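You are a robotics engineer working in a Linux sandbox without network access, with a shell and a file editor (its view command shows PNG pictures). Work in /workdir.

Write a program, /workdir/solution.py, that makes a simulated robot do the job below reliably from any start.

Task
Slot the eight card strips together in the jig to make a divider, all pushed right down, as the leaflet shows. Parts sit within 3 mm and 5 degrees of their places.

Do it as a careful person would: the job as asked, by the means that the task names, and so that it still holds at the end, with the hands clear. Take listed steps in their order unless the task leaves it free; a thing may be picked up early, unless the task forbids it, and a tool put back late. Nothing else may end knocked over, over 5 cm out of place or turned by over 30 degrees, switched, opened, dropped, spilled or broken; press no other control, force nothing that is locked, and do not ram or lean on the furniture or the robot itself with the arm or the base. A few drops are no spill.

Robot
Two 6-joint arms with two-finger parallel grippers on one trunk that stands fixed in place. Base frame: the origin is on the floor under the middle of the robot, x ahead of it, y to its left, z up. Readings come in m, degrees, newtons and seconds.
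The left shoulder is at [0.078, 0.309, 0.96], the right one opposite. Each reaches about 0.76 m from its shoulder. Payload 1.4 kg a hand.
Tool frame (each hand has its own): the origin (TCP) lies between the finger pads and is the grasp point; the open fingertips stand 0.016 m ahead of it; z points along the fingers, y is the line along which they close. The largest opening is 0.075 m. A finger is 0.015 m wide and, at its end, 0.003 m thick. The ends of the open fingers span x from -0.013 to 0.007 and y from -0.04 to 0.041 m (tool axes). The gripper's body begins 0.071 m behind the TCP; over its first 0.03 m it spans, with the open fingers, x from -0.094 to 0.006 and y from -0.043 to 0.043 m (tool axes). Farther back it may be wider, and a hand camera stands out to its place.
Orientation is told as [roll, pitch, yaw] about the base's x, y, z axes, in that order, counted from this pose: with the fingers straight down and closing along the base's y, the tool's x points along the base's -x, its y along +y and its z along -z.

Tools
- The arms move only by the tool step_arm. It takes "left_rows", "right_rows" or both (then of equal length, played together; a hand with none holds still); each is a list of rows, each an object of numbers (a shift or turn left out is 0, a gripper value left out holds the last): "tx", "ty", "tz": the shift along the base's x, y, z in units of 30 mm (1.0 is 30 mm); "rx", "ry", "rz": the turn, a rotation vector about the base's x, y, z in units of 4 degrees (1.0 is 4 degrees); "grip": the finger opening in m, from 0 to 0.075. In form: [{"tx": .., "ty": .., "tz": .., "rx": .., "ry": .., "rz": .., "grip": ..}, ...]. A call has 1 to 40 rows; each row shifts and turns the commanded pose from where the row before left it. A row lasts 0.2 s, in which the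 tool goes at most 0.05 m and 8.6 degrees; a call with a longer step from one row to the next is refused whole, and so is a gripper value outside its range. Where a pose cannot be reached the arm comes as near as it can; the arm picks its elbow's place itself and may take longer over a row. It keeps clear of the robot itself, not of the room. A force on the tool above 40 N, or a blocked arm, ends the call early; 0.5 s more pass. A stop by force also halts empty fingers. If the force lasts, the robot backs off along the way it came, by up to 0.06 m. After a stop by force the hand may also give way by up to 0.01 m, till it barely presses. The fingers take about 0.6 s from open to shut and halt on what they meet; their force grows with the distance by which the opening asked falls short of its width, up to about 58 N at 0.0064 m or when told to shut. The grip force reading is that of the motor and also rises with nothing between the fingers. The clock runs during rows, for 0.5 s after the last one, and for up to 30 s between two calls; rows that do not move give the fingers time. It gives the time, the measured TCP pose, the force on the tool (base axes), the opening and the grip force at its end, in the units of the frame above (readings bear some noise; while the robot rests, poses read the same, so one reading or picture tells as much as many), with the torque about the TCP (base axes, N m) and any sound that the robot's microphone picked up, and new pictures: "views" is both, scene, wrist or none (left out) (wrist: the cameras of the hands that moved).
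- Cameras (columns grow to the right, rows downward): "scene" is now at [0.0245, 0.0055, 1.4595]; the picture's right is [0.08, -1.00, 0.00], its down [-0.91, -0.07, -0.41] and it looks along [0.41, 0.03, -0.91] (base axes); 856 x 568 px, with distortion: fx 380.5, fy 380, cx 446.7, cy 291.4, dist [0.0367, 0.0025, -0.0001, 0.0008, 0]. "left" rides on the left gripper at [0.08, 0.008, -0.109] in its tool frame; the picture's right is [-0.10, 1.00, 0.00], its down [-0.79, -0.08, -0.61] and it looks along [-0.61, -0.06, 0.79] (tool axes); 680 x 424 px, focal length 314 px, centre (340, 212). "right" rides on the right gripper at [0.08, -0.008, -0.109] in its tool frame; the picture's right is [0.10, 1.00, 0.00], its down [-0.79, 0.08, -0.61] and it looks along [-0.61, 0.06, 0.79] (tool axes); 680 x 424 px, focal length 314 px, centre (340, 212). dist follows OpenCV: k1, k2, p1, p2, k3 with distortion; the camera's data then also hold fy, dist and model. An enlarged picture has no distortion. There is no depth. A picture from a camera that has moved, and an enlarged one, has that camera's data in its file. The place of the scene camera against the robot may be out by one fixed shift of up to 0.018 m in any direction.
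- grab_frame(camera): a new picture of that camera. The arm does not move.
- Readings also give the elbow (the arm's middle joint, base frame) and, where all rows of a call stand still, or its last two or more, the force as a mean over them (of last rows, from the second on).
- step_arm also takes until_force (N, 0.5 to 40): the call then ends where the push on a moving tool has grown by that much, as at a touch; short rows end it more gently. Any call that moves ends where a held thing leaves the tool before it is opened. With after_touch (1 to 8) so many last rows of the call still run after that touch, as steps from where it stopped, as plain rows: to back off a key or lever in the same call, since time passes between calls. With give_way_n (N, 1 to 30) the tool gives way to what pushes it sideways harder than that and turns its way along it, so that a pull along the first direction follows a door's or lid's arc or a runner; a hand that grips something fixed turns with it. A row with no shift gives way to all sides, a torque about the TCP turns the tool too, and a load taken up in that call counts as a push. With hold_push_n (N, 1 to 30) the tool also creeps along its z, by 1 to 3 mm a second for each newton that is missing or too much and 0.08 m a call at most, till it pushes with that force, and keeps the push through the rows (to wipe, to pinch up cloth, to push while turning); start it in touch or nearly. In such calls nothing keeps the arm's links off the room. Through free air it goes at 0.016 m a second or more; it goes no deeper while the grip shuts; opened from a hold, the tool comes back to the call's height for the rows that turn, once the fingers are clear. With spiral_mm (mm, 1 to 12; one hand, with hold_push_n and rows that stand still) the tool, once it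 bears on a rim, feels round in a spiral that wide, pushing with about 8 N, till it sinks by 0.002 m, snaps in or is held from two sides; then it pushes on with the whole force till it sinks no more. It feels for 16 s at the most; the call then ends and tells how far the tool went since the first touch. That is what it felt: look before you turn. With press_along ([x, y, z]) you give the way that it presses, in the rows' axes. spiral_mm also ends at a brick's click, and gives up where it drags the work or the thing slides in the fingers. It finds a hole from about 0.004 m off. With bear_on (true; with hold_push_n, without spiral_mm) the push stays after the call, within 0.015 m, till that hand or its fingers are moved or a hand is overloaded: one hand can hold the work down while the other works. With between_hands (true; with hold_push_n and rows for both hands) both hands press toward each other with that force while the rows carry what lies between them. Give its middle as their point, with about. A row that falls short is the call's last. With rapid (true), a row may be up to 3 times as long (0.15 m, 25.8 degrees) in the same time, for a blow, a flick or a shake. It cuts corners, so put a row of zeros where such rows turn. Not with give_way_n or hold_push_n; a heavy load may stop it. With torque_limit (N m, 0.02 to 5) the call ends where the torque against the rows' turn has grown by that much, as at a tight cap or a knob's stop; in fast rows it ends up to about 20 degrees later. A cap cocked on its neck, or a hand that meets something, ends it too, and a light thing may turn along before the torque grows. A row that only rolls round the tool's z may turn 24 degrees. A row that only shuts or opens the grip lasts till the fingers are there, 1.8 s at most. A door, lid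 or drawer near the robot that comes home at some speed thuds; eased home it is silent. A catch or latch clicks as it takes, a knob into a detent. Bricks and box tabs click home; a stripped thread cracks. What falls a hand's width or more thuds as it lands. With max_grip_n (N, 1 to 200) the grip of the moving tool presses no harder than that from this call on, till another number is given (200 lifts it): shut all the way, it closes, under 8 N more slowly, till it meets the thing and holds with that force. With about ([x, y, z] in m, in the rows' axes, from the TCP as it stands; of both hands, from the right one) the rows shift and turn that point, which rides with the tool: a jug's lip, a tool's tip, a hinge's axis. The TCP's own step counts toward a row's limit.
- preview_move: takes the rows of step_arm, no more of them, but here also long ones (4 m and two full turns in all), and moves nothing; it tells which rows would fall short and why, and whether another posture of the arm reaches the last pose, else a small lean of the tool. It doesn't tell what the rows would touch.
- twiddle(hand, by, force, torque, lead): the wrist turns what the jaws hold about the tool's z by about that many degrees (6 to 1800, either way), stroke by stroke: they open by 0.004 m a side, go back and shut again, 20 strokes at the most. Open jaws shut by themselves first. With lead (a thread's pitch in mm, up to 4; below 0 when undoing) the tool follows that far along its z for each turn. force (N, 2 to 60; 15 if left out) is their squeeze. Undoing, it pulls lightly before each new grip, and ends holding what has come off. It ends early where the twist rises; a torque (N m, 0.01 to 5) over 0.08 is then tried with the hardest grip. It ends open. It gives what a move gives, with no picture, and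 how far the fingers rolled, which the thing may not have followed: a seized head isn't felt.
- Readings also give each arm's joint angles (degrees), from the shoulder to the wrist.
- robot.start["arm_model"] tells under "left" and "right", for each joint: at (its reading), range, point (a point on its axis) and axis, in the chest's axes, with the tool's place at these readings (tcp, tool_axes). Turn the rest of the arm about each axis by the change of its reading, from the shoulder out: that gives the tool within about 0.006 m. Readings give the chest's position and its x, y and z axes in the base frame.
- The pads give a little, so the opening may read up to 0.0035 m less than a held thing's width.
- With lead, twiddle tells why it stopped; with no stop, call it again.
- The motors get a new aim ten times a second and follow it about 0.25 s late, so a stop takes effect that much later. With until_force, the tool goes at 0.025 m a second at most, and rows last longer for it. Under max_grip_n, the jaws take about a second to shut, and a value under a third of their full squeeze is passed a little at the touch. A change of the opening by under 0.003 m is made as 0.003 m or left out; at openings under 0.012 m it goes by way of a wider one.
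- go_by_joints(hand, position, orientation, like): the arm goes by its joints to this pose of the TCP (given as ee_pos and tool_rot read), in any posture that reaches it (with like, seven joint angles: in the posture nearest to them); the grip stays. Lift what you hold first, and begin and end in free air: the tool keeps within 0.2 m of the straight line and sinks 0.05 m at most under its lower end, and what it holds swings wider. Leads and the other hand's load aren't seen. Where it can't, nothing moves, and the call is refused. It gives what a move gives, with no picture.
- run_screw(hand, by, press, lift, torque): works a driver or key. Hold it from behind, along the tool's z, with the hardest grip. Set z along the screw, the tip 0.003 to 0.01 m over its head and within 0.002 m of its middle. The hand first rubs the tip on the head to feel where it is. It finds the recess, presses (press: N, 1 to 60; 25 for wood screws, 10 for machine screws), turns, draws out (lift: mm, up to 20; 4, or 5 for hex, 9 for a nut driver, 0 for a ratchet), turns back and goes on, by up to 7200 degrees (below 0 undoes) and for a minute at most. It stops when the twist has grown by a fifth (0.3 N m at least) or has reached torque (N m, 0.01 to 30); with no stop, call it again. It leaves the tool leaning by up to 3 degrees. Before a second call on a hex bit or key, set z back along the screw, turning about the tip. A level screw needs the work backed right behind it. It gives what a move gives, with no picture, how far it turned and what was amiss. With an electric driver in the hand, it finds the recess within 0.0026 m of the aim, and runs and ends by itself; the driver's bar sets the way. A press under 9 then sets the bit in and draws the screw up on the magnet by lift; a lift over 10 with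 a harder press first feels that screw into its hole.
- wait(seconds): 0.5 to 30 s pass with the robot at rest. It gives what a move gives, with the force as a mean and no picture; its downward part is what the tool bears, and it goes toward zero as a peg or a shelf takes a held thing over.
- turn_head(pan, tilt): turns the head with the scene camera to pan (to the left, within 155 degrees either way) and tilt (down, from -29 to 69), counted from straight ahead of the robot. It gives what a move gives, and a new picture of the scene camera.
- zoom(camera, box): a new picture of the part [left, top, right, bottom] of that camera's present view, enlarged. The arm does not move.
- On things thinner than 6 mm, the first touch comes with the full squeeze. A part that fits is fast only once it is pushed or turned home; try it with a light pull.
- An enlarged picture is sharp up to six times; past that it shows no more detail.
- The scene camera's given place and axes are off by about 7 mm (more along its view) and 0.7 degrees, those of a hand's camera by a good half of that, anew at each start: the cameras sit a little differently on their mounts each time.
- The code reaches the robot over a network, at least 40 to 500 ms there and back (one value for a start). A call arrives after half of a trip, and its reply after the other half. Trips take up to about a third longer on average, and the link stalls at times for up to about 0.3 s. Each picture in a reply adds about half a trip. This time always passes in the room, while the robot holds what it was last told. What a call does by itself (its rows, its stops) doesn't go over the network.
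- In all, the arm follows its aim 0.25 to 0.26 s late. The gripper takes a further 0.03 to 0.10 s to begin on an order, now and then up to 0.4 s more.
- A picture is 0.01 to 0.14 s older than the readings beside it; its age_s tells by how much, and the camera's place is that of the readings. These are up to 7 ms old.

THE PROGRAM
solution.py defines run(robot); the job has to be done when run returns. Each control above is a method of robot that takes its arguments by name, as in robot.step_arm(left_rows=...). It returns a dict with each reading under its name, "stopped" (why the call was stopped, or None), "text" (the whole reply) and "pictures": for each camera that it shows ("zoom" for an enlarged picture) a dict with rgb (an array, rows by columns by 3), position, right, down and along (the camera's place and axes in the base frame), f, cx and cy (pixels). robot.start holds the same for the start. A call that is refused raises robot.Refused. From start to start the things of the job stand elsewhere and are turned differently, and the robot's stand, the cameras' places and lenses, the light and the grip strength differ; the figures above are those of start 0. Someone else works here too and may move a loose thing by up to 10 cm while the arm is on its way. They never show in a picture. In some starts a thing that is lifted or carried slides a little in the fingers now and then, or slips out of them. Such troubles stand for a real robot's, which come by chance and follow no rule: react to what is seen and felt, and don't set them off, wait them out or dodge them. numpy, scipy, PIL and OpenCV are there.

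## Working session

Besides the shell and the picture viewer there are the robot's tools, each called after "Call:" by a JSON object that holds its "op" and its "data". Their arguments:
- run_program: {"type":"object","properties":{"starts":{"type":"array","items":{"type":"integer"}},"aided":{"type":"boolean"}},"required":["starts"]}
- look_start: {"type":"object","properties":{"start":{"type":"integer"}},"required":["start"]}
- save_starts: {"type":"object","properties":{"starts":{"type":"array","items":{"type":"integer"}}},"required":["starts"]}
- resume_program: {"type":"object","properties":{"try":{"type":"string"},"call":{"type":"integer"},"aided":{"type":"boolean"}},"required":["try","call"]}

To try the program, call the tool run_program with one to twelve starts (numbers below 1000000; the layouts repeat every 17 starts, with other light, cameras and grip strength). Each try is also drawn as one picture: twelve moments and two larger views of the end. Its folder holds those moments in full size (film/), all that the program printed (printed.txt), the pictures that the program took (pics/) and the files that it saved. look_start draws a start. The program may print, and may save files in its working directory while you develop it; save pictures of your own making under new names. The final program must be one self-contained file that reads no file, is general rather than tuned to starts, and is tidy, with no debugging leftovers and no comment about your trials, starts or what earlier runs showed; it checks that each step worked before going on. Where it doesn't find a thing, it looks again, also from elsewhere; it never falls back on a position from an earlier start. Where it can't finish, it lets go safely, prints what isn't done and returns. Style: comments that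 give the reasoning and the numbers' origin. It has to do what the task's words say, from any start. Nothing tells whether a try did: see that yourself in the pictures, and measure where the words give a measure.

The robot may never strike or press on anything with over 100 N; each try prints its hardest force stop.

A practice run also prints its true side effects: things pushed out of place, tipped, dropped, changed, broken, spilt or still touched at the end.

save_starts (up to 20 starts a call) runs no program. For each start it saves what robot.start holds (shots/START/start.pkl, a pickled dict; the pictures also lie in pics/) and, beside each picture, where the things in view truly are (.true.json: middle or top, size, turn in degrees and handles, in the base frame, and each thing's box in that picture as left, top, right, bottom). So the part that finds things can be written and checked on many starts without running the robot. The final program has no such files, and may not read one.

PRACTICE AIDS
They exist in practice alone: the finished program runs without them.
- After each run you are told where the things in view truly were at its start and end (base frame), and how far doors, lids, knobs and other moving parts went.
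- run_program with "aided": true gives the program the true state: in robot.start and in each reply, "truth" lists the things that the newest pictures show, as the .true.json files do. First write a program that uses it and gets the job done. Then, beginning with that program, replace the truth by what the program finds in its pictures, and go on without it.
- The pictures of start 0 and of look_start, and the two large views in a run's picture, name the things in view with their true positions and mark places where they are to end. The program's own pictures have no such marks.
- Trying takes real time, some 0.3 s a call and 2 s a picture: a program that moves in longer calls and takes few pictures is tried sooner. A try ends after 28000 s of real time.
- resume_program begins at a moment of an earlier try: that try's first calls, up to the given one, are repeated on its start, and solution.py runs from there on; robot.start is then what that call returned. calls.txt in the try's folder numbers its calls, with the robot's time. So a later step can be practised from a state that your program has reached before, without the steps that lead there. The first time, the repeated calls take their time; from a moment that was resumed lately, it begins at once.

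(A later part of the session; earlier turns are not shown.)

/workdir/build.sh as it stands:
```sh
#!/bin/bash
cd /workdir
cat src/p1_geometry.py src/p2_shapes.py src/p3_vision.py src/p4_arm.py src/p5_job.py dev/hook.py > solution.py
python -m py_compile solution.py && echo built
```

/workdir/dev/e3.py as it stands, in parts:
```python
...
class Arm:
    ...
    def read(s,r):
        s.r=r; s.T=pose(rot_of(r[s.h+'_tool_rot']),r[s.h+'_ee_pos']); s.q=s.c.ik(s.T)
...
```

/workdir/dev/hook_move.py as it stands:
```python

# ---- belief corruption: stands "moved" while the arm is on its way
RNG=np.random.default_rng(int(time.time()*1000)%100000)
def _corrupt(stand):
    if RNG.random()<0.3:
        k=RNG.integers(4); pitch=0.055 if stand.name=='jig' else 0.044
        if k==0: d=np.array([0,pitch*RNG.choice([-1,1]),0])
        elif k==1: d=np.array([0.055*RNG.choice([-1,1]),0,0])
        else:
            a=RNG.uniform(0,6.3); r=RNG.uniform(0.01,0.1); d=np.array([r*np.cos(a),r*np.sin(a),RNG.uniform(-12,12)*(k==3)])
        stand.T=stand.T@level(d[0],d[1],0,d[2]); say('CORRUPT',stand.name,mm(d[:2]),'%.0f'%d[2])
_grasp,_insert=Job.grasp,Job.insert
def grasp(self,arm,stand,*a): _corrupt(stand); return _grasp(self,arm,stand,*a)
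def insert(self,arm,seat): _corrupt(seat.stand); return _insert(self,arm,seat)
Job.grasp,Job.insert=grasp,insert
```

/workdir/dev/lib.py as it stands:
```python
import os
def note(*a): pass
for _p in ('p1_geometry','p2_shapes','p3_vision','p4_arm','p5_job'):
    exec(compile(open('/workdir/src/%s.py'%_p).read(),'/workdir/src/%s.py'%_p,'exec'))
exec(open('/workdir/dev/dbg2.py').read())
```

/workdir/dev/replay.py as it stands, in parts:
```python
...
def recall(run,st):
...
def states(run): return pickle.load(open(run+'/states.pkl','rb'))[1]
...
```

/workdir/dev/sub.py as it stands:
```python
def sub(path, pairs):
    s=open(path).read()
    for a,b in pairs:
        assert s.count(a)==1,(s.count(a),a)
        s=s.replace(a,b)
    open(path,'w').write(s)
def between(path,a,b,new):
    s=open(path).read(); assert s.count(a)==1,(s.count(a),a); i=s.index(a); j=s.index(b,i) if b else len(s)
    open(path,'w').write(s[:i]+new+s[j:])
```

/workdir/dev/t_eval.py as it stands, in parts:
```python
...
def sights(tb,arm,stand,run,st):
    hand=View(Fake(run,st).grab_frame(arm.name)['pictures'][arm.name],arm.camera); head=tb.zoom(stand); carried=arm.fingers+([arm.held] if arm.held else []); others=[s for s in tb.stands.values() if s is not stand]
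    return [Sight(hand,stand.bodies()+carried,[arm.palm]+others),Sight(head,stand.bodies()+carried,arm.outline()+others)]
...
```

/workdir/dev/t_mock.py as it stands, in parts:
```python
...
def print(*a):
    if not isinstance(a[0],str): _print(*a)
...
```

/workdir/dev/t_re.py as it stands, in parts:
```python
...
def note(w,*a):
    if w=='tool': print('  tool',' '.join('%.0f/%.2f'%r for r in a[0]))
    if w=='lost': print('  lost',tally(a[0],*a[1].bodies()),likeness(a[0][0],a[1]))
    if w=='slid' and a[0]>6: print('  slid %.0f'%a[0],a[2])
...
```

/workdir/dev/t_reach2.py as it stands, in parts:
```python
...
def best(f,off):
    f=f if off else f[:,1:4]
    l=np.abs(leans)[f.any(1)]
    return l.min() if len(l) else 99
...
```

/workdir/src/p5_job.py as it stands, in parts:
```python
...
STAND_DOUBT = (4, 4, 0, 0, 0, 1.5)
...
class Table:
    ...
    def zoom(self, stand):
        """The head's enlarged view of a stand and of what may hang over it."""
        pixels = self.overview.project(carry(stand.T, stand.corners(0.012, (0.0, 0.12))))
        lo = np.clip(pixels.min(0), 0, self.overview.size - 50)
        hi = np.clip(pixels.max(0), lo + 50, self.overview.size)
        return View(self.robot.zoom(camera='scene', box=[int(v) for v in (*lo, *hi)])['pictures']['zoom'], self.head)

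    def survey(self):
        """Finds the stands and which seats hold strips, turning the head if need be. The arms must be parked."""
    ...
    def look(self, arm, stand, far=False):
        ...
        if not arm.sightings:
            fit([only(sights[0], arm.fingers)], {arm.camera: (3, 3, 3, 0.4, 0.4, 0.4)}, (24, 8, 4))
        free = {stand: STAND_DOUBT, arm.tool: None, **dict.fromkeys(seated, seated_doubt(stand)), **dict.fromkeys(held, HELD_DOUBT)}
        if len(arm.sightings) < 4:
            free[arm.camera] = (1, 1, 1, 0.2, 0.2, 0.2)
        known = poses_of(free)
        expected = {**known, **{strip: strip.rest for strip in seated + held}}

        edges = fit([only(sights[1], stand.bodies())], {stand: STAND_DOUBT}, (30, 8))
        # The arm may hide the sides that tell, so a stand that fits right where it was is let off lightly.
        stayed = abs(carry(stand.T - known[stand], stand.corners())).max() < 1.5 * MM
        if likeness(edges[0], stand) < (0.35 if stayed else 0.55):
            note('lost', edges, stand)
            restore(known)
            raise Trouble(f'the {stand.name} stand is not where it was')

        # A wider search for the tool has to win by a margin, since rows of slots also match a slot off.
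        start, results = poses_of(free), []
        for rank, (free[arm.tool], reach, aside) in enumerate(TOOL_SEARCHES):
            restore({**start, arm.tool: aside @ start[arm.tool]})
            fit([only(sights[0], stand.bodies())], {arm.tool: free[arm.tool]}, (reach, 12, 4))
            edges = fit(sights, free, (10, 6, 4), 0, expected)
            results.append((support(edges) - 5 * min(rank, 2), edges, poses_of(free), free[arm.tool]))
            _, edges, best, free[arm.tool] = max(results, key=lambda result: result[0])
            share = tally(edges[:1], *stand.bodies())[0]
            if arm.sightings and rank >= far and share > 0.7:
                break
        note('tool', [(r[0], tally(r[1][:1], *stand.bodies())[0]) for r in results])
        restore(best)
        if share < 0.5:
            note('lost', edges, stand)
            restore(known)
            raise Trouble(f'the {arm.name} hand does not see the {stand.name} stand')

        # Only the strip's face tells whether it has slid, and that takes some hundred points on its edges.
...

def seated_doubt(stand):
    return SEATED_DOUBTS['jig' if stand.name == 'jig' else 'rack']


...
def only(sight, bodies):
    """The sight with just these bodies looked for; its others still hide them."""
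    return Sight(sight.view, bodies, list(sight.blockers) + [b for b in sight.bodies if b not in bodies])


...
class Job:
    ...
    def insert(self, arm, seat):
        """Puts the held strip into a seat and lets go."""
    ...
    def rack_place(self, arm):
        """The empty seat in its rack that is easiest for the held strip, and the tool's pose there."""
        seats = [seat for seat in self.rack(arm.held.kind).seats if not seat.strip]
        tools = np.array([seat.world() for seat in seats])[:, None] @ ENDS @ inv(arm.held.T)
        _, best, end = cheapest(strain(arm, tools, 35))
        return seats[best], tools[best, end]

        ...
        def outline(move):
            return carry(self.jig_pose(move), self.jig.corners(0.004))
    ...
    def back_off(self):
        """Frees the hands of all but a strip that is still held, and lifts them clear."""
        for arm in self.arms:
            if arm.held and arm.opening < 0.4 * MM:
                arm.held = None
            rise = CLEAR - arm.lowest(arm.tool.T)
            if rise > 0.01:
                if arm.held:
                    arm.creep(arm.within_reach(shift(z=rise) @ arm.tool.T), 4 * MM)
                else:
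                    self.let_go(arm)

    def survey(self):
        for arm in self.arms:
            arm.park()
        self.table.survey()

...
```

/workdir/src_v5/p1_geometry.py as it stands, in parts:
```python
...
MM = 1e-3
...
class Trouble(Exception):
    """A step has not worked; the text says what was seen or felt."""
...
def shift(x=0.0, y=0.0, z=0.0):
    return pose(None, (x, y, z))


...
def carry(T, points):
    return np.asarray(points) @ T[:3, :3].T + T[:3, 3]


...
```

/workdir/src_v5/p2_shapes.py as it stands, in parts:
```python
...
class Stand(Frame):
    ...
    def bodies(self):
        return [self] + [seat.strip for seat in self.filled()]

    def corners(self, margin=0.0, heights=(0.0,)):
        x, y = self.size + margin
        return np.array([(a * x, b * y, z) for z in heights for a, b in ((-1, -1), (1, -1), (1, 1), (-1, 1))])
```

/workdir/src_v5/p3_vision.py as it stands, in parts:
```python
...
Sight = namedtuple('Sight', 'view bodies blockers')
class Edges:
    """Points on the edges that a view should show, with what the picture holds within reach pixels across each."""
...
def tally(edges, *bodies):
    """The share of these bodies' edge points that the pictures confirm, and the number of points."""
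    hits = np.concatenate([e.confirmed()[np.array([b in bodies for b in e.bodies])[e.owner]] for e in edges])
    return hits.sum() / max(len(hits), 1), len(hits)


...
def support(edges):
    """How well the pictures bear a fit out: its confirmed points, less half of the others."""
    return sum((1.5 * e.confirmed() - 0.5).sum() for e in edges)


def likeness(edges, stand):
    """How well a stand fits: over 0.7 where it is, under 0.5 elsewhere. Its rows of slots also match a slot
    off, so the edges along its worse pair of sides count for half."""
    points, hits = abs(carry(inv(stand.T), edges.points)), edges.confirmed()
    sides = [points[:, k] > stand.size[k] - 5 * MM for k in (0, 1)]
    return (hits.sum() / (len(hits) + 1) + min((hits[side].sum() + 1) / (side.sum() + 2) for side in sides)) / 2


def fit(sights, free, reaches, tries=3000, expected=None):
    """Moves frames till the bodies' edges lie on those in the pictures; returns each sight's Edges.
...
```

Call:
{"op": "run_program", "data": {"starts": [83,84,85,86,87,88]}}

```text
start 83: the program ran to its end; ended at 1007 s after 552 calls; force stops 0; side effects: none; picture: runs/022_start83/film.png
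truly, at the start (base frame, m): divider jig middle [0.421, -0.06, 0.763], turned 31.0 degrees; divider strip middle [0.446, 0.276, 0.777], turned 0.0 degrees; divider strip middle [0.446, 0.232, 0.777], turned 0.0 degrees; divider strip middle [0.446, 0.188, 0.777], turned 0.0 degrees; divider strip middle [0.446, 0.144, 0.777], turned 0.0 degrees; divider strip middle [0.395, -0.291, 0.777], turned -7.0 degrees; divider strip middle [0.39, -0.335, 0.777], turned -7.0 degrees; divider strip middle [0.385, -0.378, 0.777], turned -7.0 degrees; divider strip middle [0.379, -0.422, 0.777], turned -7.0 degrees; blue strip rack middle [0.446, 0.21, 0.754], turned -90.0 degrees; grey strip rack middle [0.387, -0.356, 0.754], turned -97.0 degrees
truly, at the end (base frame, m): divider jig middle [0.389, -0.05, 0.763], turned 9.0 degrees; divider strip middle [0.403, -0.132, 0.786], turned 9.0 degrees; divider strip middle [0.394, -0.077, 0.786], turned 9.0 degrees; divider strip middle [0.385, -0.023, 0.786], turned 9.0 degrees; divider strip middle [0.376, 0.031, 0.786], turned 9.0 degrees; divider strip middle [0.471, -0.037, 0.786], turned 99.0 degrees; divider strip middle [0.416, -0.046, 0.786], turned 99.0 degrees; divider strip middle [0.363, -0.055, 0.786], turned 99.0 degrees; divider strip middle [0.308, -0.063, 0.786], turned 99.0 degrees; grey strip rack middle [0.387, -0.355, 0.754], turned -97.0 degrees; blue strip rack middle [0.446, 0.21, 0.754], turned -90.0 degrees
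With 2 strips in: the blue stand is not where it was.
With 2 strips in: the jig stand is not where it was.
With 3 strips in: the blue stand is not where it was.
With 3 strips in: the blue stand is not where it was.
With 5 strips in: the grey stand is not where it was.
With 6 strips in: the jig stand is not where it was.
With 7 strips in: the grey stand is not where it was.
With 7 strips in: the jig stand is not where it was.
With 7 strips in: the grey stand is not where it was.
The divider is together: all eight strips are seen in their seats.
real 1629 s, cpu 116, calls 552, robot time 1004

start 84: the program ran to its end; ended at 946 s after 532 calls; force stops 0; side effects: none; picture: runs/022_start84/film.png
truly, at the start (base frame, m): divider jig middle [0.555, -0.089, 0.763], turned -21.0 degrees; divider strip middle [0.526, 0.275, 0.777], turned 4.0 degrees; divider strip middle [0.529, 0.231, 0.777], turned 4.0 degrees; divider strip middle [0.532, 0.187, 0.777], turned 4.0 degrees; divider strip middle [0.536, 0.143, 0.777], turned 4.0 degrees; divider strip middle [0.587, -0.298, 0.777], turned -11.0 degrees; divider strip middle [0.578, -0.341, 0.777], turned -11.0 degrees; divider strip middle [0.569, -0.385, 0.777], turned -11.0 degrees; divider strip middle [0.561, -0.428, 0.777], turned -11.0 degrees; blue strip rack middle [0.531, 0.209, 0.754], turned -86.0 degrees
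truly, at the end (base frame, m): divider jig middle [0.523, -0.092, 0.763], turned -42.0 degrees; divider strip middle [0.579, -0.031, 0.786], turned -42.0 degrees; divider strip middle [0.542, -0.072, 0.786], turned -42.0 degrees; divider strip middle [0.505, -0.112, 0.786], turned -42.0 degrees; divider strip middle [0.468, -0.153, 0.786], turned -42.0 degrees; divider strip middle [0.587, -0.299, 0.777], turned -11.0 degrees; divider strip middle [0.568, -0.41, 0.797], turned -11.0 degrees; divider strip middle [0.545, -0.111, 0.786], turned 48.0 degrees; divider strip middle [0.585, -0.148, 0.786], turned 48.0 degrees; grey strip rack middle [0.574, -0.363, 0.754], turned -101.0 degrees; blue strip rack middle [0.531, 0.208, 0.754], turned -86.0 degrees
With 0 strips in: the jig stand is not where it was.
With 2 strips in: the jig stand is not where it was.
With 5 strips in: the grey stand is not where it was.
With 6 strips in: the jig stand is not where it was.
With 6 strips in: the jig stand is not where it was.
With 6 strips in: the grey stand is not where it was.
With 6 strips in: the jig stand is not where it was.
With 6 strips in: the grey stand is not where it was.
Not finished: 2 of the eight strips are not seen in their seats in the jig.
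real 1516 s, cpu 89, calls 532, robot time 946

start 85: the program ran to its end; ended at 945 s after 516 calls; force stops 0; side effects: none; picture: runs/022_start85/film.png
truly, at the start (base frame, m): 
truly, at the end (base frame, m): divider jig middle [0.422, -0.037, 0.763], turned 176.0 degrees; divider strip middle [0.417, -0.12, 0.786], turned -4.0 degrees; divider strip middle [0.421, -0.065, 0.786], turned -4.0 degrees; divider strip middle [0.425, -0.01, 0.786], turned -4.0 degrees; divider strip middle [0.429, 0.045, 0.786], turned -4.0 degrees; divider strip middle [0.505, -0.043, 0.786], turned 86.0 degrees; divider strip middle [0.45, -0.04, 0.786], turned 86.0 degrees; divider strip middle [0.395, -0.036, 0.786], turned 86.0 degrees; divider strip middle [0.341, -0.032, 0.786], turned 86.0 degrees; grey strip rack middle [0.551, -0.338, 0.754], turned -80.0 degrees
With 0 strips in: the blue stand is not where it was.
With 0 strips in: the blue stand is not where it was.
With 3 strips in: the jig stand is not where it was.
With 3 strips in: the jig stand is not where it was.
With 4 strips in: the jig stand is not where it was.
With 5 strips in: the right arm cannot reach the seat with this grip.
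With 7 strips in: the jig stand is not where it was.
The divider is together: all eight strips are seen in their seats.
real 1552 s, cpu 103, calls 516, robot time 941

start 86: the program ran to its end; ended at 748 s after 444 calls; force stops 0; side effects: none; picture: runs/022_start86/film.png
truly, at the start (base frame, m): divider jig middle [0.443, -0.035, 0.763], turned 86.0 degrees; divider strip middle [0.383, 0.315, 0.777], turned 4.0 degrees; divider strip middle [0.386, 0.271, 0.777], turned 4.0 degrees; divider strip middle [0.389, 0.227, 0.777], turned 4.0 degrees; divider strip middle [0.392, 0.183, 0.777], turned 4.0 degrees; divider strip middle [0.5, -0.247, 0.777], turned -23.0 degrees; divider strip middle [0.482, -0.287, 0.777], turned -23.0 degrees; divider strip middle [0.465, -0.328, 0.777], turned -23.0 degrees; divider strip middle [0.447, -0.368, 0.777], turned -23.0 degrees; blue strip rack middle [0.388, 0.249, 0.754], turned -86.0 degrees; grey strip rack middle [0.474, -0.307, 0.754], turned -113.0 degrees
truly, at the end (base frame, m): 
With 0 strips in: the jig stand is not where it was.
With 1 strips in: the jig stand is not where it was.
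With 2 strips in: the blue stand is not where it was.
The divider is together: all eight strips are seen in their seats.
real 1191 s, cpu 80, calls 444, robot time 745

start 87: the program ran to its end; ended at 1182 s after 643 calls; force stops 0; side effects: none; picture: runs/022_start87/film.png
truly, at the start (base frame, m): divider jig middle [0.393, -0.027, 0.763], turned 91.0 degrees; divider strip middle [0.359, 0.28, 0.777], turned 5.0 degrees; divider strip middle [0.363, 0.236, 0.777], turned 5.0 degrees; divider strip middle [0.366, 0.192, 0.777], turned 5.0 degrees; divider strip middle [0.37, 0.148, 0.777], turned 5.0 degrees; divider strip middle [0.398, -0.284, 0.777], turned -26.0 degrees; divider strip middle [0.378, -0.323, 0.777], turned -26.0 degrees; divider strip middle [0.359, -0.363, 0.777], turned -26.0 degrees; divider strip middle [0.34, -0.402, 0.777], turned -26.0 degrees; blue strip rack middle [0.365, 0.214, 0.754], turned -85.0 degrees; grey strip rack middle [0.369, -0.343, 0.754], turned -116.0 degrees; divider leaflet middle [0.654, 0.021, 0.873], turned -89.0 degrees
truly, at the end (base frame, m): divider jig middle [0.393, -0.027, 0.763], turned 91.0 degrees; divider strip middle [0.475, -0.026, 0.786], turned -89.0 degrees; divider strip middle [0.421, -0.027, 0.786], turned -89.0 degrees; divider strip middle [0.365, -0.028, 0.786], turned -89.0 degrees; divider strip middle [0.31, -0.029, 0.786], turned -89.0 degrees; divider strip middle [0.398, -0.314, 0.77], turned -14.0 degrees; divider strip middle [0.338, -0.056, 0.786], turned 1.0 degrees; divider strip middle [0.337, -0.001, 0.786], turned 1.0 degrees; divider strip middle [0.392, 0.055, 0.786], turned 1.0 degrees; grey strip rack middle [0.369, -0.342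, 0.754], turned -116.0 degrees; blue strip rack middle [0.365, 0.214, 0.754], turned -85.0 degrees
With 1 strips in: the jig stand is not where it was.
With 2 strips in: the blue stand is not where it was.
With 5 strips in: a strip does not go down in the jig stand.
With 7 strips in: the grey stand is not where it was.
With 7 strips in: the grey stand is not where it was.
With 7 strips in: a strip does not go down in the jig stand.
With 7 strips in: the grey stand is not where it was.
With 7 strips in: a strip does not go down in the jig stand.
Not finished: 1 of the eight strips are not seen in their seats in the jig.
real 2063 s, cpu 148, calls 643, robot time 1182

start 88: the program ran to its end; ended at 868 s after 506 calls; force stops 0; side effects: none; picture: runs/022_start88/film.png
truly, at the start (base frame, m): 
truly, at the end (base frame, m): divider jig middle [0.45, -0.005, 0.763], turned -83.0 degrees; divider strip middle [0.478, -0.002, 0.786], turned -83.0 degrees; divider strip middle [0.532, 0.005, 0.786], turned -83.0 degrees; divider strip middle [0.423, -0.009, 0.786], turned -83.0 degrees; divider strip middle [0.368, -0.015, 0.786], turned -83.0 degrees; divider strip middle [0.461, -0.087, 0.786], turned 7.0 degrees; divider strip middle [0.454, -0.033, 0.786], turned 7.0 degrees; divider strip middle [0.44, 0.077, 0.786], turned 7.0 degrees; divider strip middle [0.447, 0.022, 0.786], turned 7.0 degrees; grey strip rack middle [0.481, -0.252, 0.754], turned -86.0 degrees; blue strip rack middle [0.523, 0.281, 0.754], turned -90.0 degrees
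With 1 strips in: the jig stand is not where it was.
With 2 strips in: the blue stand is not where it was.
With 2 strips in: the jig stand is not where it was.
With 3 strips in: the blue stand is not where it was.
The divider is together: all eight strips are seen in their seats.
real 1490 s, cpu 93, calls 506, robot time 866
```

```bash
cd /workdir && grep -v "settle\|  miss\|  down\|census\|find" runs/022_start87/log.txt | sed -n '/plan upper/,$p' | cut -c1-190 | head -64; echo; grep "CORRUPT\|TROUBLE\|plan" runs/022_start84/log.txt | cut -c1-120 | tail -16
```

```text
[203 354] plan upper 0.3 3 1 lean 10 offset 0
[208 368] look 36 r grey 0.94(645)/0.99(1076) dtool -0.3 -0.3 -0.4 -0.0 -0.1 -0.1 | ds [0.0,-0.1] -0.0 | loose 0.95(74)/0.98(102) 
[216 379] look 37 r grey 0.90(605)/0.97(1040) dtool 2.6 -0.1 -1.0 -0.1 -0.1 0.1 | ds [-0.0,0.0] -0.0 | loose 0.90(84)/0.97(89) 
[217 381] gripped 0.0011 [-0.9  0.2 -0.8] err [ 0.25  0.26  1.22  3.27 -1.01 -1.82] [10.8,4.4,-1.0] head [-13.9,3.1]
[222 392] look 38 r jig 0.76(458)/0.87(1063) dtool 1.7 -1.3 -0.1 -0.2 0.3 0.1 | ds [0.0,-0.0] 0.0 | held 0.90(68)/0.90(181) 0.5 -0.1 -0.4 0.1 -0.1 0.1  
[222 392] shown 0 True
[226 400] look 39 r jig 0.89(551)/0.89(1122) dtool 1.8 -5.2 0.2 -0.6 0.4 0.2 | ds [-0.0,-0.0] -0.0 | held 0.96(70)/0.91(35) -0.2 -0.0 0.0 -0.1 -0.2 0.1  
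[233 409] look 40 r jig 0.86(583)/0.88(1096) dtool 0.2 0.7 -0.2 -0.0 -0.0 0.0 | ds [-0.0,-0.0] -0.0 | held 0.94(70)/0.91(33) -0.0 0.0 0.2 0.0 0.1 -0.0  
[239 423] look 41 r jig 0.86(491)/0.88(893) dtool 1.9 1.1 0.8 -0.0 -0.0 -0.0 | ds [0.0,0.1] 0.0 | held 0.86(70)/0.82(17) 0.0 -0.1 -0.1 -0.1 0.0 0.1  
[245 430] look 42 r jig 0.89(647)/0.87(1017) dtool -0.3 -0.4 -1.0 -0.1 0.0 0.0 | ds [-0.0,-0.0] 0.0 
[245 430] released 0.92 rise 0.0
[245 430] plan upper 0.1 2 1 lean 5 offset 0
[249 439] look 43 r grey 0.94(519)/0.98(944) dtool -0.5 0.0 0.4 -0.2 -0.2 -0.1 | ds [0.2,0.1] 0.1 | loose 0.97(77)/0.98(98) 
[257 450] look 44 r grey 0.92(581)/0.96(845) dtool 2.4 0.9 -1.1 0.1 0.0 0.2 | ds [0.0,0.0] 0.0 | loose 0.95(85)/0.99(87) 
[262 455] look 45 r grey 0.92(575)/0.97(847) dtool -0.1 0.0 0.0 0.0 -0.0 -0.0 | ds [0.0,0.0] 0.0 | loose 0.93(85)/0.99(86) 
[263 457] gripped 0.0011 [-1.   0.2  0.3] err [-0.07 -0.24  1.72  3.33 -0.96 -2.23] [14.3,5.6,-1.1] head [-14.6,-1.3]
[264 460] CORRUPT jig [0.0,-55.0] 0
[268 468]   tool 952/0.59 954/0.59 940/0.58 526/0.50 942/0.59 936/0.58 562/0.46 646/0.39 807/0.82 559/0.48 808/0.82
[268 468] look 46 r jig 0.59(471)/0.67(1077) dtool -0.9 -0.9 -0.1 -0.1 0.0 0.0 | ds [1.4,0.1] 0.0 | held 0.92(63)/0.84(187) -0.6 0.0 0.3 0.3 -0.0 0.1  
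[268 468] shown 0 True
[272 480]   tool 1028/0.64 1026/0.64 1019/0.64 1017/0.64 1018/0.64 635/0.42 628/0.42 634/0.42 1122/0.86
[272 480] look 47 r jig 0.86(546)/0.61(1414) dtool 53.5 -0.1 0.7 -0.0 -0.3 -0.0 | ds [-0.1,-0.0] -0.0 | held 0.98(65)/0.67(46) -0.0 -0.3 -0.0 -0.4 0.0 0.2  
[277 490]   tool 522/0.24 1156/0.87
[277 490] look 48 r jig 0.87(661)/0.59(1363) dtool 16.2 12.9 -2.4 -0.1 0.2 0.1 | ds [-0.2,0.0] -0.0 | held 1.00(64)/0.35(40) 0.1 0.1 0.1 0.2 0.0 0.0  
[286 513]   tool 936/0.55 936/0.55 928/0.55 594/0.54 932/0.55 954/0.59 511/0.38 528/0.36 850/0.81 525/0.46 850/0.82
[286 513] look 49 r jig 0.59(477)/0.66(1070) dtool -7.4 1.2 -1.4 -0.2 0.2 0.1 | ds [0.2,0.0] 0.0 | held 0.89(64)/0.90(188) -0.3 0.2 -0.1 0.3 -0.0 -0.2  
[286 513] shown 0 True
[290 525]   tool 654/0.29 1087/0.69 1082/0.69 1156/0.87
[290 525] look 50 r jig 0.87(593)/0.62(1376) dtool 32.7 4.0 -1.3 -0.0 -0.1 -0.0 | ds [-0.1,-0.0] 0.0 | held 0.98(63)/0.54(46) 0.0 -0.0 -0.0 -0.0 -0.0 0.0  
[295 533]   tool 695/0.38 1174/0.87
[295 533] look 51 r jig 0.87(662)/0.61(1350) dtool 11.8 9.0 -1.1 -0.1 0.0 0.0 | ds [-0.1,0.0] -0.0 | held 1.00(64)/0.30(40) 0.1 -0.1 0.0 -0.1 0.0 0.0  
[300 539] look 52 r jig 0.87(660)/0.61(1313) dtool 9.1 6.9 -1.6 0.2 0.1 0.2 | ds [0.0,0.0] 0.0 | held 1.00(64)/0.26(39) 0.0 -0.1 0.1 -0.1 0.1 0.1  
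[307 547] look 53 r jig 0.87(653)/0.63(1318) dtool 6.4 3.8 -0.5 -0.2 -0.0 -0.2 | ds [-0.1,-0.1] -0.1 | held 1.00(64)/0.27(37) -0.2 0.2 -0.2 0.3 -0.2 -0.1  
[314 566]   tool 494/0.32 958/0.59 950/0.58 521/0.58 794/0.81 582/0.52 546/0.51 530/0.37 800/0.81 796/0.81 808/0.81
[314 566] look 54 r jig 0.59(491)/0.66(1069) dtool -12.0 1.4 -1.2 -0.3 0.1 0.2 | ds [0.1,0.1] 0.1 | held 0.92(63)/0.89(192) -0.1 0.0 0.0 0.0 0.1 -0.0  
[314 566] shown 0 True
[318 578]   tool 696/0.38 1146/0.86
[318 578] look 55 r jig 0.86(599)/0.61(1372) dtool 22.7 1.9 -0.0 -0.2 0.1 -0.0 | ds [-0.3,-0.1] -0.0 | held 0.97(63)/0.52(46) 0.0 0.0 -0.1 0.0 -0.1 0.0  
[325 588] look 56 r jig 0.85(644)/0.61(1309) dtool 6.2 4.5 -0.8 0.2 0.0 0.2 | ds [0.1,0.0] -0.0 | held 1.00(64)/0.25(44) 0.0 -0.2 0.2 -0.2 0.2 0.1  
[328 600] TROUBLE a strip does not go down in the jig stand
[334 611] survey jig [384.5,-21.6] 90.6 0.88; blue [357.5,219.3] 4.4 0.98; grey [358.8,-337.4] 153.8 0.98;
[338 622]   tool 762/0.24 1462/0.85
[338 622] look 57 r jig 0.85(498)/0.88(1024) dtool -14.0 1.8 0.5 -0.2 0.3 0.2 | ds [-0.7,0.0] -0.0 | held 0.91(64)/0.87(188) 0.8 0.0 -1.0 -0.1 -0.1 -0.0  
[338 622] shown 0 True
[342 630]   tool 1127/0.38 1466/0.78
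[342 630] look 58 r jig 0.78(597)/0.82(1363) dtool 21.7 1.8 -0.4 -0.2 0.1 -0.0 | ds [-0.0,-0.1] 0.0 | held 1.00(63)/0.50(30) 0.1 -0.0 0.0 0.0 0.0 -0.0  
[347 637] look 59 r jig 0.76(637)/0.83(1273) dtool 4.5 2.8 -1.4 -0.0 -0.0 0.0 | ds [-0.0,-0.0] -0.0 | held 0.94(64)/0.34(32) 0.1 -0.1 0.0 -0.1 0.1 0.0  
[355 654] look 60 r jig 0.76(683)/0.79(1210) dtool 3.3 1.5 1.0 0.1 0.1 0.2 | ds [0.1,0.0] -0.0 | held 0.90(63)/0.71(28) -0.2 0.0 -0.0 0.0 -0.1 -0.0  
[361 662] look 61 r jig 0.82(755)/0.81(1236) dtool 2.2 2.3 -1.8 0.0 -0.0 0.1 | ds [-0.0,-0.0] 0.0 
[361 662] released 0.66 rise 0.0
[361 662] plan upper 0.1 1 1 lean 0 offset 0
[365 668] look 62 r grey 0.95(558)/0.97(785) dtool -4.6 1.0 0.4 -0.3 -0.0 0.0 | ds [0.0,-0.1] 0.0 | loose 0.98(83)/1.00(101) 
[373 679] look 63 r grey 0.92(511)/0.95(741) dtool 1.1 0.8 -0.5 -0.1 -0.2 0.1 | ds [-0.0,0.0] -0.0 | loose 0.96(84)/0.99(88) 
[378 684] look 64 r grey 0.91(516)/0.95(742) dtool 0.2 0.4 -0.3 -0.0 0.1 0.1 | ds [0.0,-0.0] -0.0 | loose 0.94(86)/0.99(86) 
[379 686] gripped 0.0011 [-0.5  0.   0.1] err [-4.13 -0.73  3.    2.45 -0.8  -6.35] [22.0,28.2,0.5] head [-8.5,23.4]
[384 696]   tool 799/0.32 1487/0.79
[384 696]   slid? 6 0.3 0.0 -1.3 0.0 -0.1 0.2 0.91(188)
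[384 696] look 65 r jig 0.79(586)/0.88(1018) dtool -14.2 0.7 -0.8 -0.0 0.3 0.2 | ds [0.0,0.0] -0.0 | held 0.88(65)/0.91(188) 0.3 0.1 -0.8 0.1 -0.1 0.2  
[384 696] shown 0 True
[388 704]   tool 1257/0.44 1549/0.76
[388 704] look 66 r jig 0.76(679)/0.82(1399) dtool 23.9 1.5 -0.1 -0.3 -0.1 0.0 | ds [0.0,0.0] 0.0 | held 1.00(64)/0.50(70) -0.1 -0.0 -0.1 -0.1 -0.1 0.1  
[393 711] look 67 r jig 0.72(699)/0.80(1355) dtool 5.7 2.4 -1.7 0.0 0.0 0.1 | ds [-0.0,0.0] -0.0 | held 0.91(66)/0.49(70) -0.0 -0.1 0.1 -0.1 0.0 0.0  
[398 716] look 68 r jig 0.74(698)/0.81(1356) dtool 6.0 2.9 -1.3 0.1 0.1 -0.1 | ds [-0.0,-0.0] 0.0 | held 0.94(66)/0.46(69) -0.0 -0.0 0.1 0.0 0.1 0.0  
[406 733] look 69 r jig 0.76(687)/0.86(1287) dtool 8.6 6.1 -0.5 -0.2 0.1 0.1 | ds [0.1,0.0] 0.0 | held 0.89(64)/0.51(68) 0.0 0.2 -0.3 0.2 -0.2 -0.1  

[365 649] plan upper 0.4 2 1 lean 15 offset 0
[365 649] CORRUPT grey [-55.0,0.0] 0
[369 656] TROUBLE the grey stand is not where it was
[374 662] plan upper 0.4 2 1 lean 15 offset 0
[418 740] plan upper 0.4 1 1 lean 15 offset 0
[432 763] CORRUPT jig [-15.1,-29.1] 0
[436 769] TROUBLE the jig stand is not where it was
[441 776] CORRUPT jig [0.0,-55.0] 0
[446 790] TROUBLE the jig stand is not where it was
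[451 796] CORRUPT grey [-12.4,29.5] 9
[455 808] TROUBLE the grey stand is not where it was
[488 863] plan upper 0.2 1 1 lean 10 offset 0
[509 894] CORRUPT jig [70.8,-16.5] 0
[513 901] TROUBLE the jig stand is not where it was
[518 908] CORRUPT grey [-3.1,-18.8] 0
[522 919] TROUBLE the grey stand is not where it was
```

```bash
cd /workdir && ./build.sh && cat > dev/t_rival.py <<'EOF'
exec(open('/workdir/dev/replay.py').read())
R=[]
for run in sys.argv[1:]:
    for st in states(run)[::3]:
        if 'stand1' not in st: continue
        tb,arm,stand,loose,far=recall(run,st)
        others=[s for s in tb.stands.values() if s is not stand]; held=[arm.held] if arm.held else []
        sight=Sight(tb.zoom(stand),stand.bodies(),arm.outline()+others+arm.fingers+held)
        e,=fit([sight],{stand:STAND_DOUBT},(10,4),0); T=stand.T; a=(likeness(e,stand),tally([e],*stand.bodies())[0],support([e])); rs=[]
        p=0.055 if stand.name=='jig' else 0.044
        for d in ((p,0),(-p,0),(0,p),(0,-p)):
            stand.T=T@shift(*d); e,=fit([sight],{stand:STAND_DOUBT},(10,4),0); rs.append((likeness(e,stand),tally([e],*stand.bodies())[0],support([e])))
        R.append((run[-2:],st['n'],stand.name,a,np.max(rs,0)))
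for k,name in enumerate(('likeness','share','support')):
    R.sort(key=lambda r:(r[3][k]-r[4][k])/(r[3][k] if k==2 else 1))
    print(name,len(R),' '.join('%s/%d%s:%.2f>%.2f'%(r[0],r[1],r[2][0],r[3][k],r[4][k]) for r in R[:6]),'| max rival %.2f'%max(r[4][k] for r in R),'min true %.2f'%min(r[3][k] for r in R))
EOF
export OMP_NUM_THREADS=1; (python dev/t_rival.py runs/021_start7[0-5] > /tmp/a.txt 2>&1 &) ; python dev/t_rival.py runs/021_start7[6-7] runs/021_start8* runs/021_start99 > /tmp/b.txt 2>&1; sleep 10; cat /tmp/a.txt /tmp/b.txt
```

```text
built
likeness 142 72/40j:0.71>0.49 70/43j:0.83>0.56 73/58j:0.89>0.60 75/43j:0.60>0.30 70/67j:0.84>0.54 72/49j:0.77>0.46 | max rival 0.60 min true 0.60
share 142 70/43j:0.84>0.71 70/7j:0.90>0.75 70/1j:0.91>0.74 70/46j:0.88>0.70 71/52j:0.91>0.73 70/40j:0.89>0.71 | max rival 0.78 min true 0.77
support 142 73/58j:905.00>580.00 71/73j:931.50>553.00 71/40g:934.50>552.50 70/67j:1025.00>598.50 73/49j:861.00>501.00 75/40g:847.00>492.50 | max rival 767.50 min true 221.00
likeness 140 99/13j:0.86>0.66 81/31j:0.64>0.37 82/13j:0.90>0.62 81/37j:0.65>0.28 81/46j:0.67>0.30 81/43j:0.67>0.28 | max rival 0.66 min true 0.64
share 140 99/13j:0.92>0.92 82/13j:0.96>0.92 76/7j:0.82>0.68 99/70j:0.95>0.79 76/13j:0.99>0.78 82/37j:0.94>0.70 | max rival 0.92 min true 0.75
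support 140 99/13j:193.50>117.00 82/70j:429.50>253.50 82/7j:254.00>146.00 99/37j:864.50>488.00 82/37j:895.00>505.00 81/4b:1071.00>594.50 | max rival 594.50 min true 193.00
```

```bash
cd /workdir && python - <<'EOF'
exec(open('dev/sub.py').read())
P='src/p5_job.py'
between(P,"        edges = fit([only(sights[1], stand.bodies())], {stand: STAND_DOUBT}, (30, 8))\n","        # A wider search for the tool",
'''        if not still_there(stand, only(sights[1], stand.bodies())):
            note('lost', [Edges(sights[1])], stand)
            raise Trouble(f'the {stand.name} stand is not where it was')

''')
sub(P,[("""            share = tally(edges[:1], *stand.bodies())[0]
            if arm.sightings and rank >= far and share > 0.7:
""","""            share, jump = tally(edges[:1], *stand.bodies())[0], np.linalg.norm((best[arm.tool] - start[arm.tool])[:3, 3])
            if arm.sightings and rank >= far and share > 0.7 and jump < 15 * MM:
"""),
("def seated_doubt(stand):",'''def still_there(stand, sight):
    """Fits a stand near its last pose; tells whether it is there, and fits better than it would a slot off."""
    def fitted(T, reaches):
        stand.T = T
        return likeness(*fit([sight], {stand: STAND_DOUBT}, reaches), stand), stand.T
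    last = stand.T
    score, found = fitted(last, (30, 8))
    # The arm may hide the sides that tell, so a stand that fits right where it was is let off lightly.
    least = 0.35 if abs(carry(found - last, stand.corners())).max() < 1.5 * MM else 0.55
    if score < 0.8:
        pitch = (stand.seats[1].T - stand.seats[0].T)[1, 3]
        least = max(least, *(fitted(found @ shift(*pitch * way), (10, 4))[0] for way in (X, -X, Y, -Y)))
    stand.T = found if score > least else last
    return score > least


def seated_doubt(stand):'''),
("""            if arm.held:
                self.insert(arm, self.rack_place(arm)[0])
        if arm.held:
""","""            if arm.held:
                self.survey()
                self.insert(arm, self.rack_place(arm)[0])
        if arm.held:
"""),
])
EOF
./build.sh; cat dev/t_re.py | head -30
```

```text
built
exec(open('/workdir/dev/replay.py').read())
def note(w,*a):
    if w=='tool': print('  tool',' '.join('%.0f/%.2f'%r for r in a[0]))
    if w=='lost': print('  lost',tally(a[0],*a[1].bodies()),likeness(a[0][0],a[1]))
    if w=='slid' and a[0]>6: print('  slid %.0f'%a[0],a[2])
for spec in sys.argv[1:]:
    run,n=spec.split(':'); run='runs/'+run; st=states(run)[int(n)-1]
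    tb,arm,stand,_,far=recall(run,st); T0=arm.tool.T; t=time.process_time()
    try:
        e=tb.look(arm,stand,far); print(spec,'ok',[('%.2f(%d)'%tally([x],*stand.bodies())) for x in e],show(difference(T0,arm.tool.T)),'l%.2f'%likeness(e[1],stand),'cpu %.1f'%(time.process_time()-t))
        sheet([draw(x) for x in e],'view/re_%s.jpg'%spec.replace(':','_'),2,700)
    except Trouble as tr: print(spec,tr)
```

```bash
cd /workdir && export OMP_NUM_THREADS=1; python dev/t_re.py 022_start87:46 022_start87:49 022_start87:57 022_start87:58 022_start87:66 021_start75:43 021_start81:31 021_start99:13; grep -h "LOST" runs/022_start8[3568]/log.txt | awk '{print $5,$6}' | tr '\n' ';'; grep -c CORRUPT runs/022_*/log.txt
```

```text
  lost (np.float64(0.6022408963585434), 1071) 0.34478770297253514
022_start87:46 the jig stand is not where it was
  lost (np.float64(0.6351730589335828), 1069) 0.4861243710977754
022_start87:49 the jig stand is not where it was
  tool 759/0.23 1463/0.85
022_start87:57 ok ['0.85(497)', '0.88(1025)'] -14.1 1.6 0.3 -0.2 0.3 0.2 l0.91 cpu 1.4
  tool 1122/0.38 1464/0.78 1462/0.78 1462/0.78 1464/0.78 1592/0.82 1591/0.82 1590/0.82 1465/0.78 1463/0.78 1460/0.78
022_start87:58 ok ['0.82(699)', '0.86(1187)'] -33.0 0.8 -0.6 -0.1 0.3 0.0 l0.91 cpu 5.0
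  tool 1256/0.44 1548/0.76 1549/0.76 1550/0.76 1549/0.76 1805/0.81 1802/0.81 1806/0.81 1549/0.76 1549/0.76 1548/0.76
022_start87:66 ok ['0.81(805)', '0.89(1241)'] -31.1 0.8 -0.2 -0.3 0.0 0.0 l0.91 cpu 5.4
  tool 893/0.94
021_start75:43 ok ['0.94(483)', '0.77(436)'] 0.4 0.3 -0.6 -0.1 0.0 -0.0 l0.59 cpu 0.8
  tool 782/0.96
021_start81:31 ok ['0.96(418)', '0.74(312)'] -0.2 0.4 0.5 0.2 0.0 -0.1 l0.65 cpu 0.7
  tool 514/0.91
021_start99:13 ok ['0.91(190)', '0.93(228)'] 0.5 -0.8 1.1 0.0 0.1 -0.1 l0.89 cpu 0.2
0.41(989) l0.35;0.24(546) l0.17;0.05(704) l0.06;0.35(783) l0.19;0.33(938) l0.17;0.25(1041) l0.18;0.25(921) l0.14;0.18(997) l0.10;0.40(771) l0.21;0.57(1371) l0.29;0.08(1247) l0.04;0.23(727) l0.15;0.43(747) l0.34;0.24(901) l0.13;0.62(1015) l0.32;0.03(652) l0.02;0.21(505) l0.11;0.39(928) l0.20;0.28(511) l0.15;0.11(1006) l0.06;0.02(568) l0.02;0.40(618) l0.21;runs/022_start83/log.txt:9
runs/022_start84/log.txt:9
runs/022_start85/log.txt:7
runs/022_start86/log.txt:3
runs/022_start87/log.txt:8
runs/022_start88/log.txt:5
```

```bash
cd /workdir && sed -i 's/RNG.random()<0.3/RNG.random()<0.25/' dev/hook_move.py && ./build.sh && cat dev/hook_move.py >> solution.py && python -m py_compile solution.py
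```

```text
built
```

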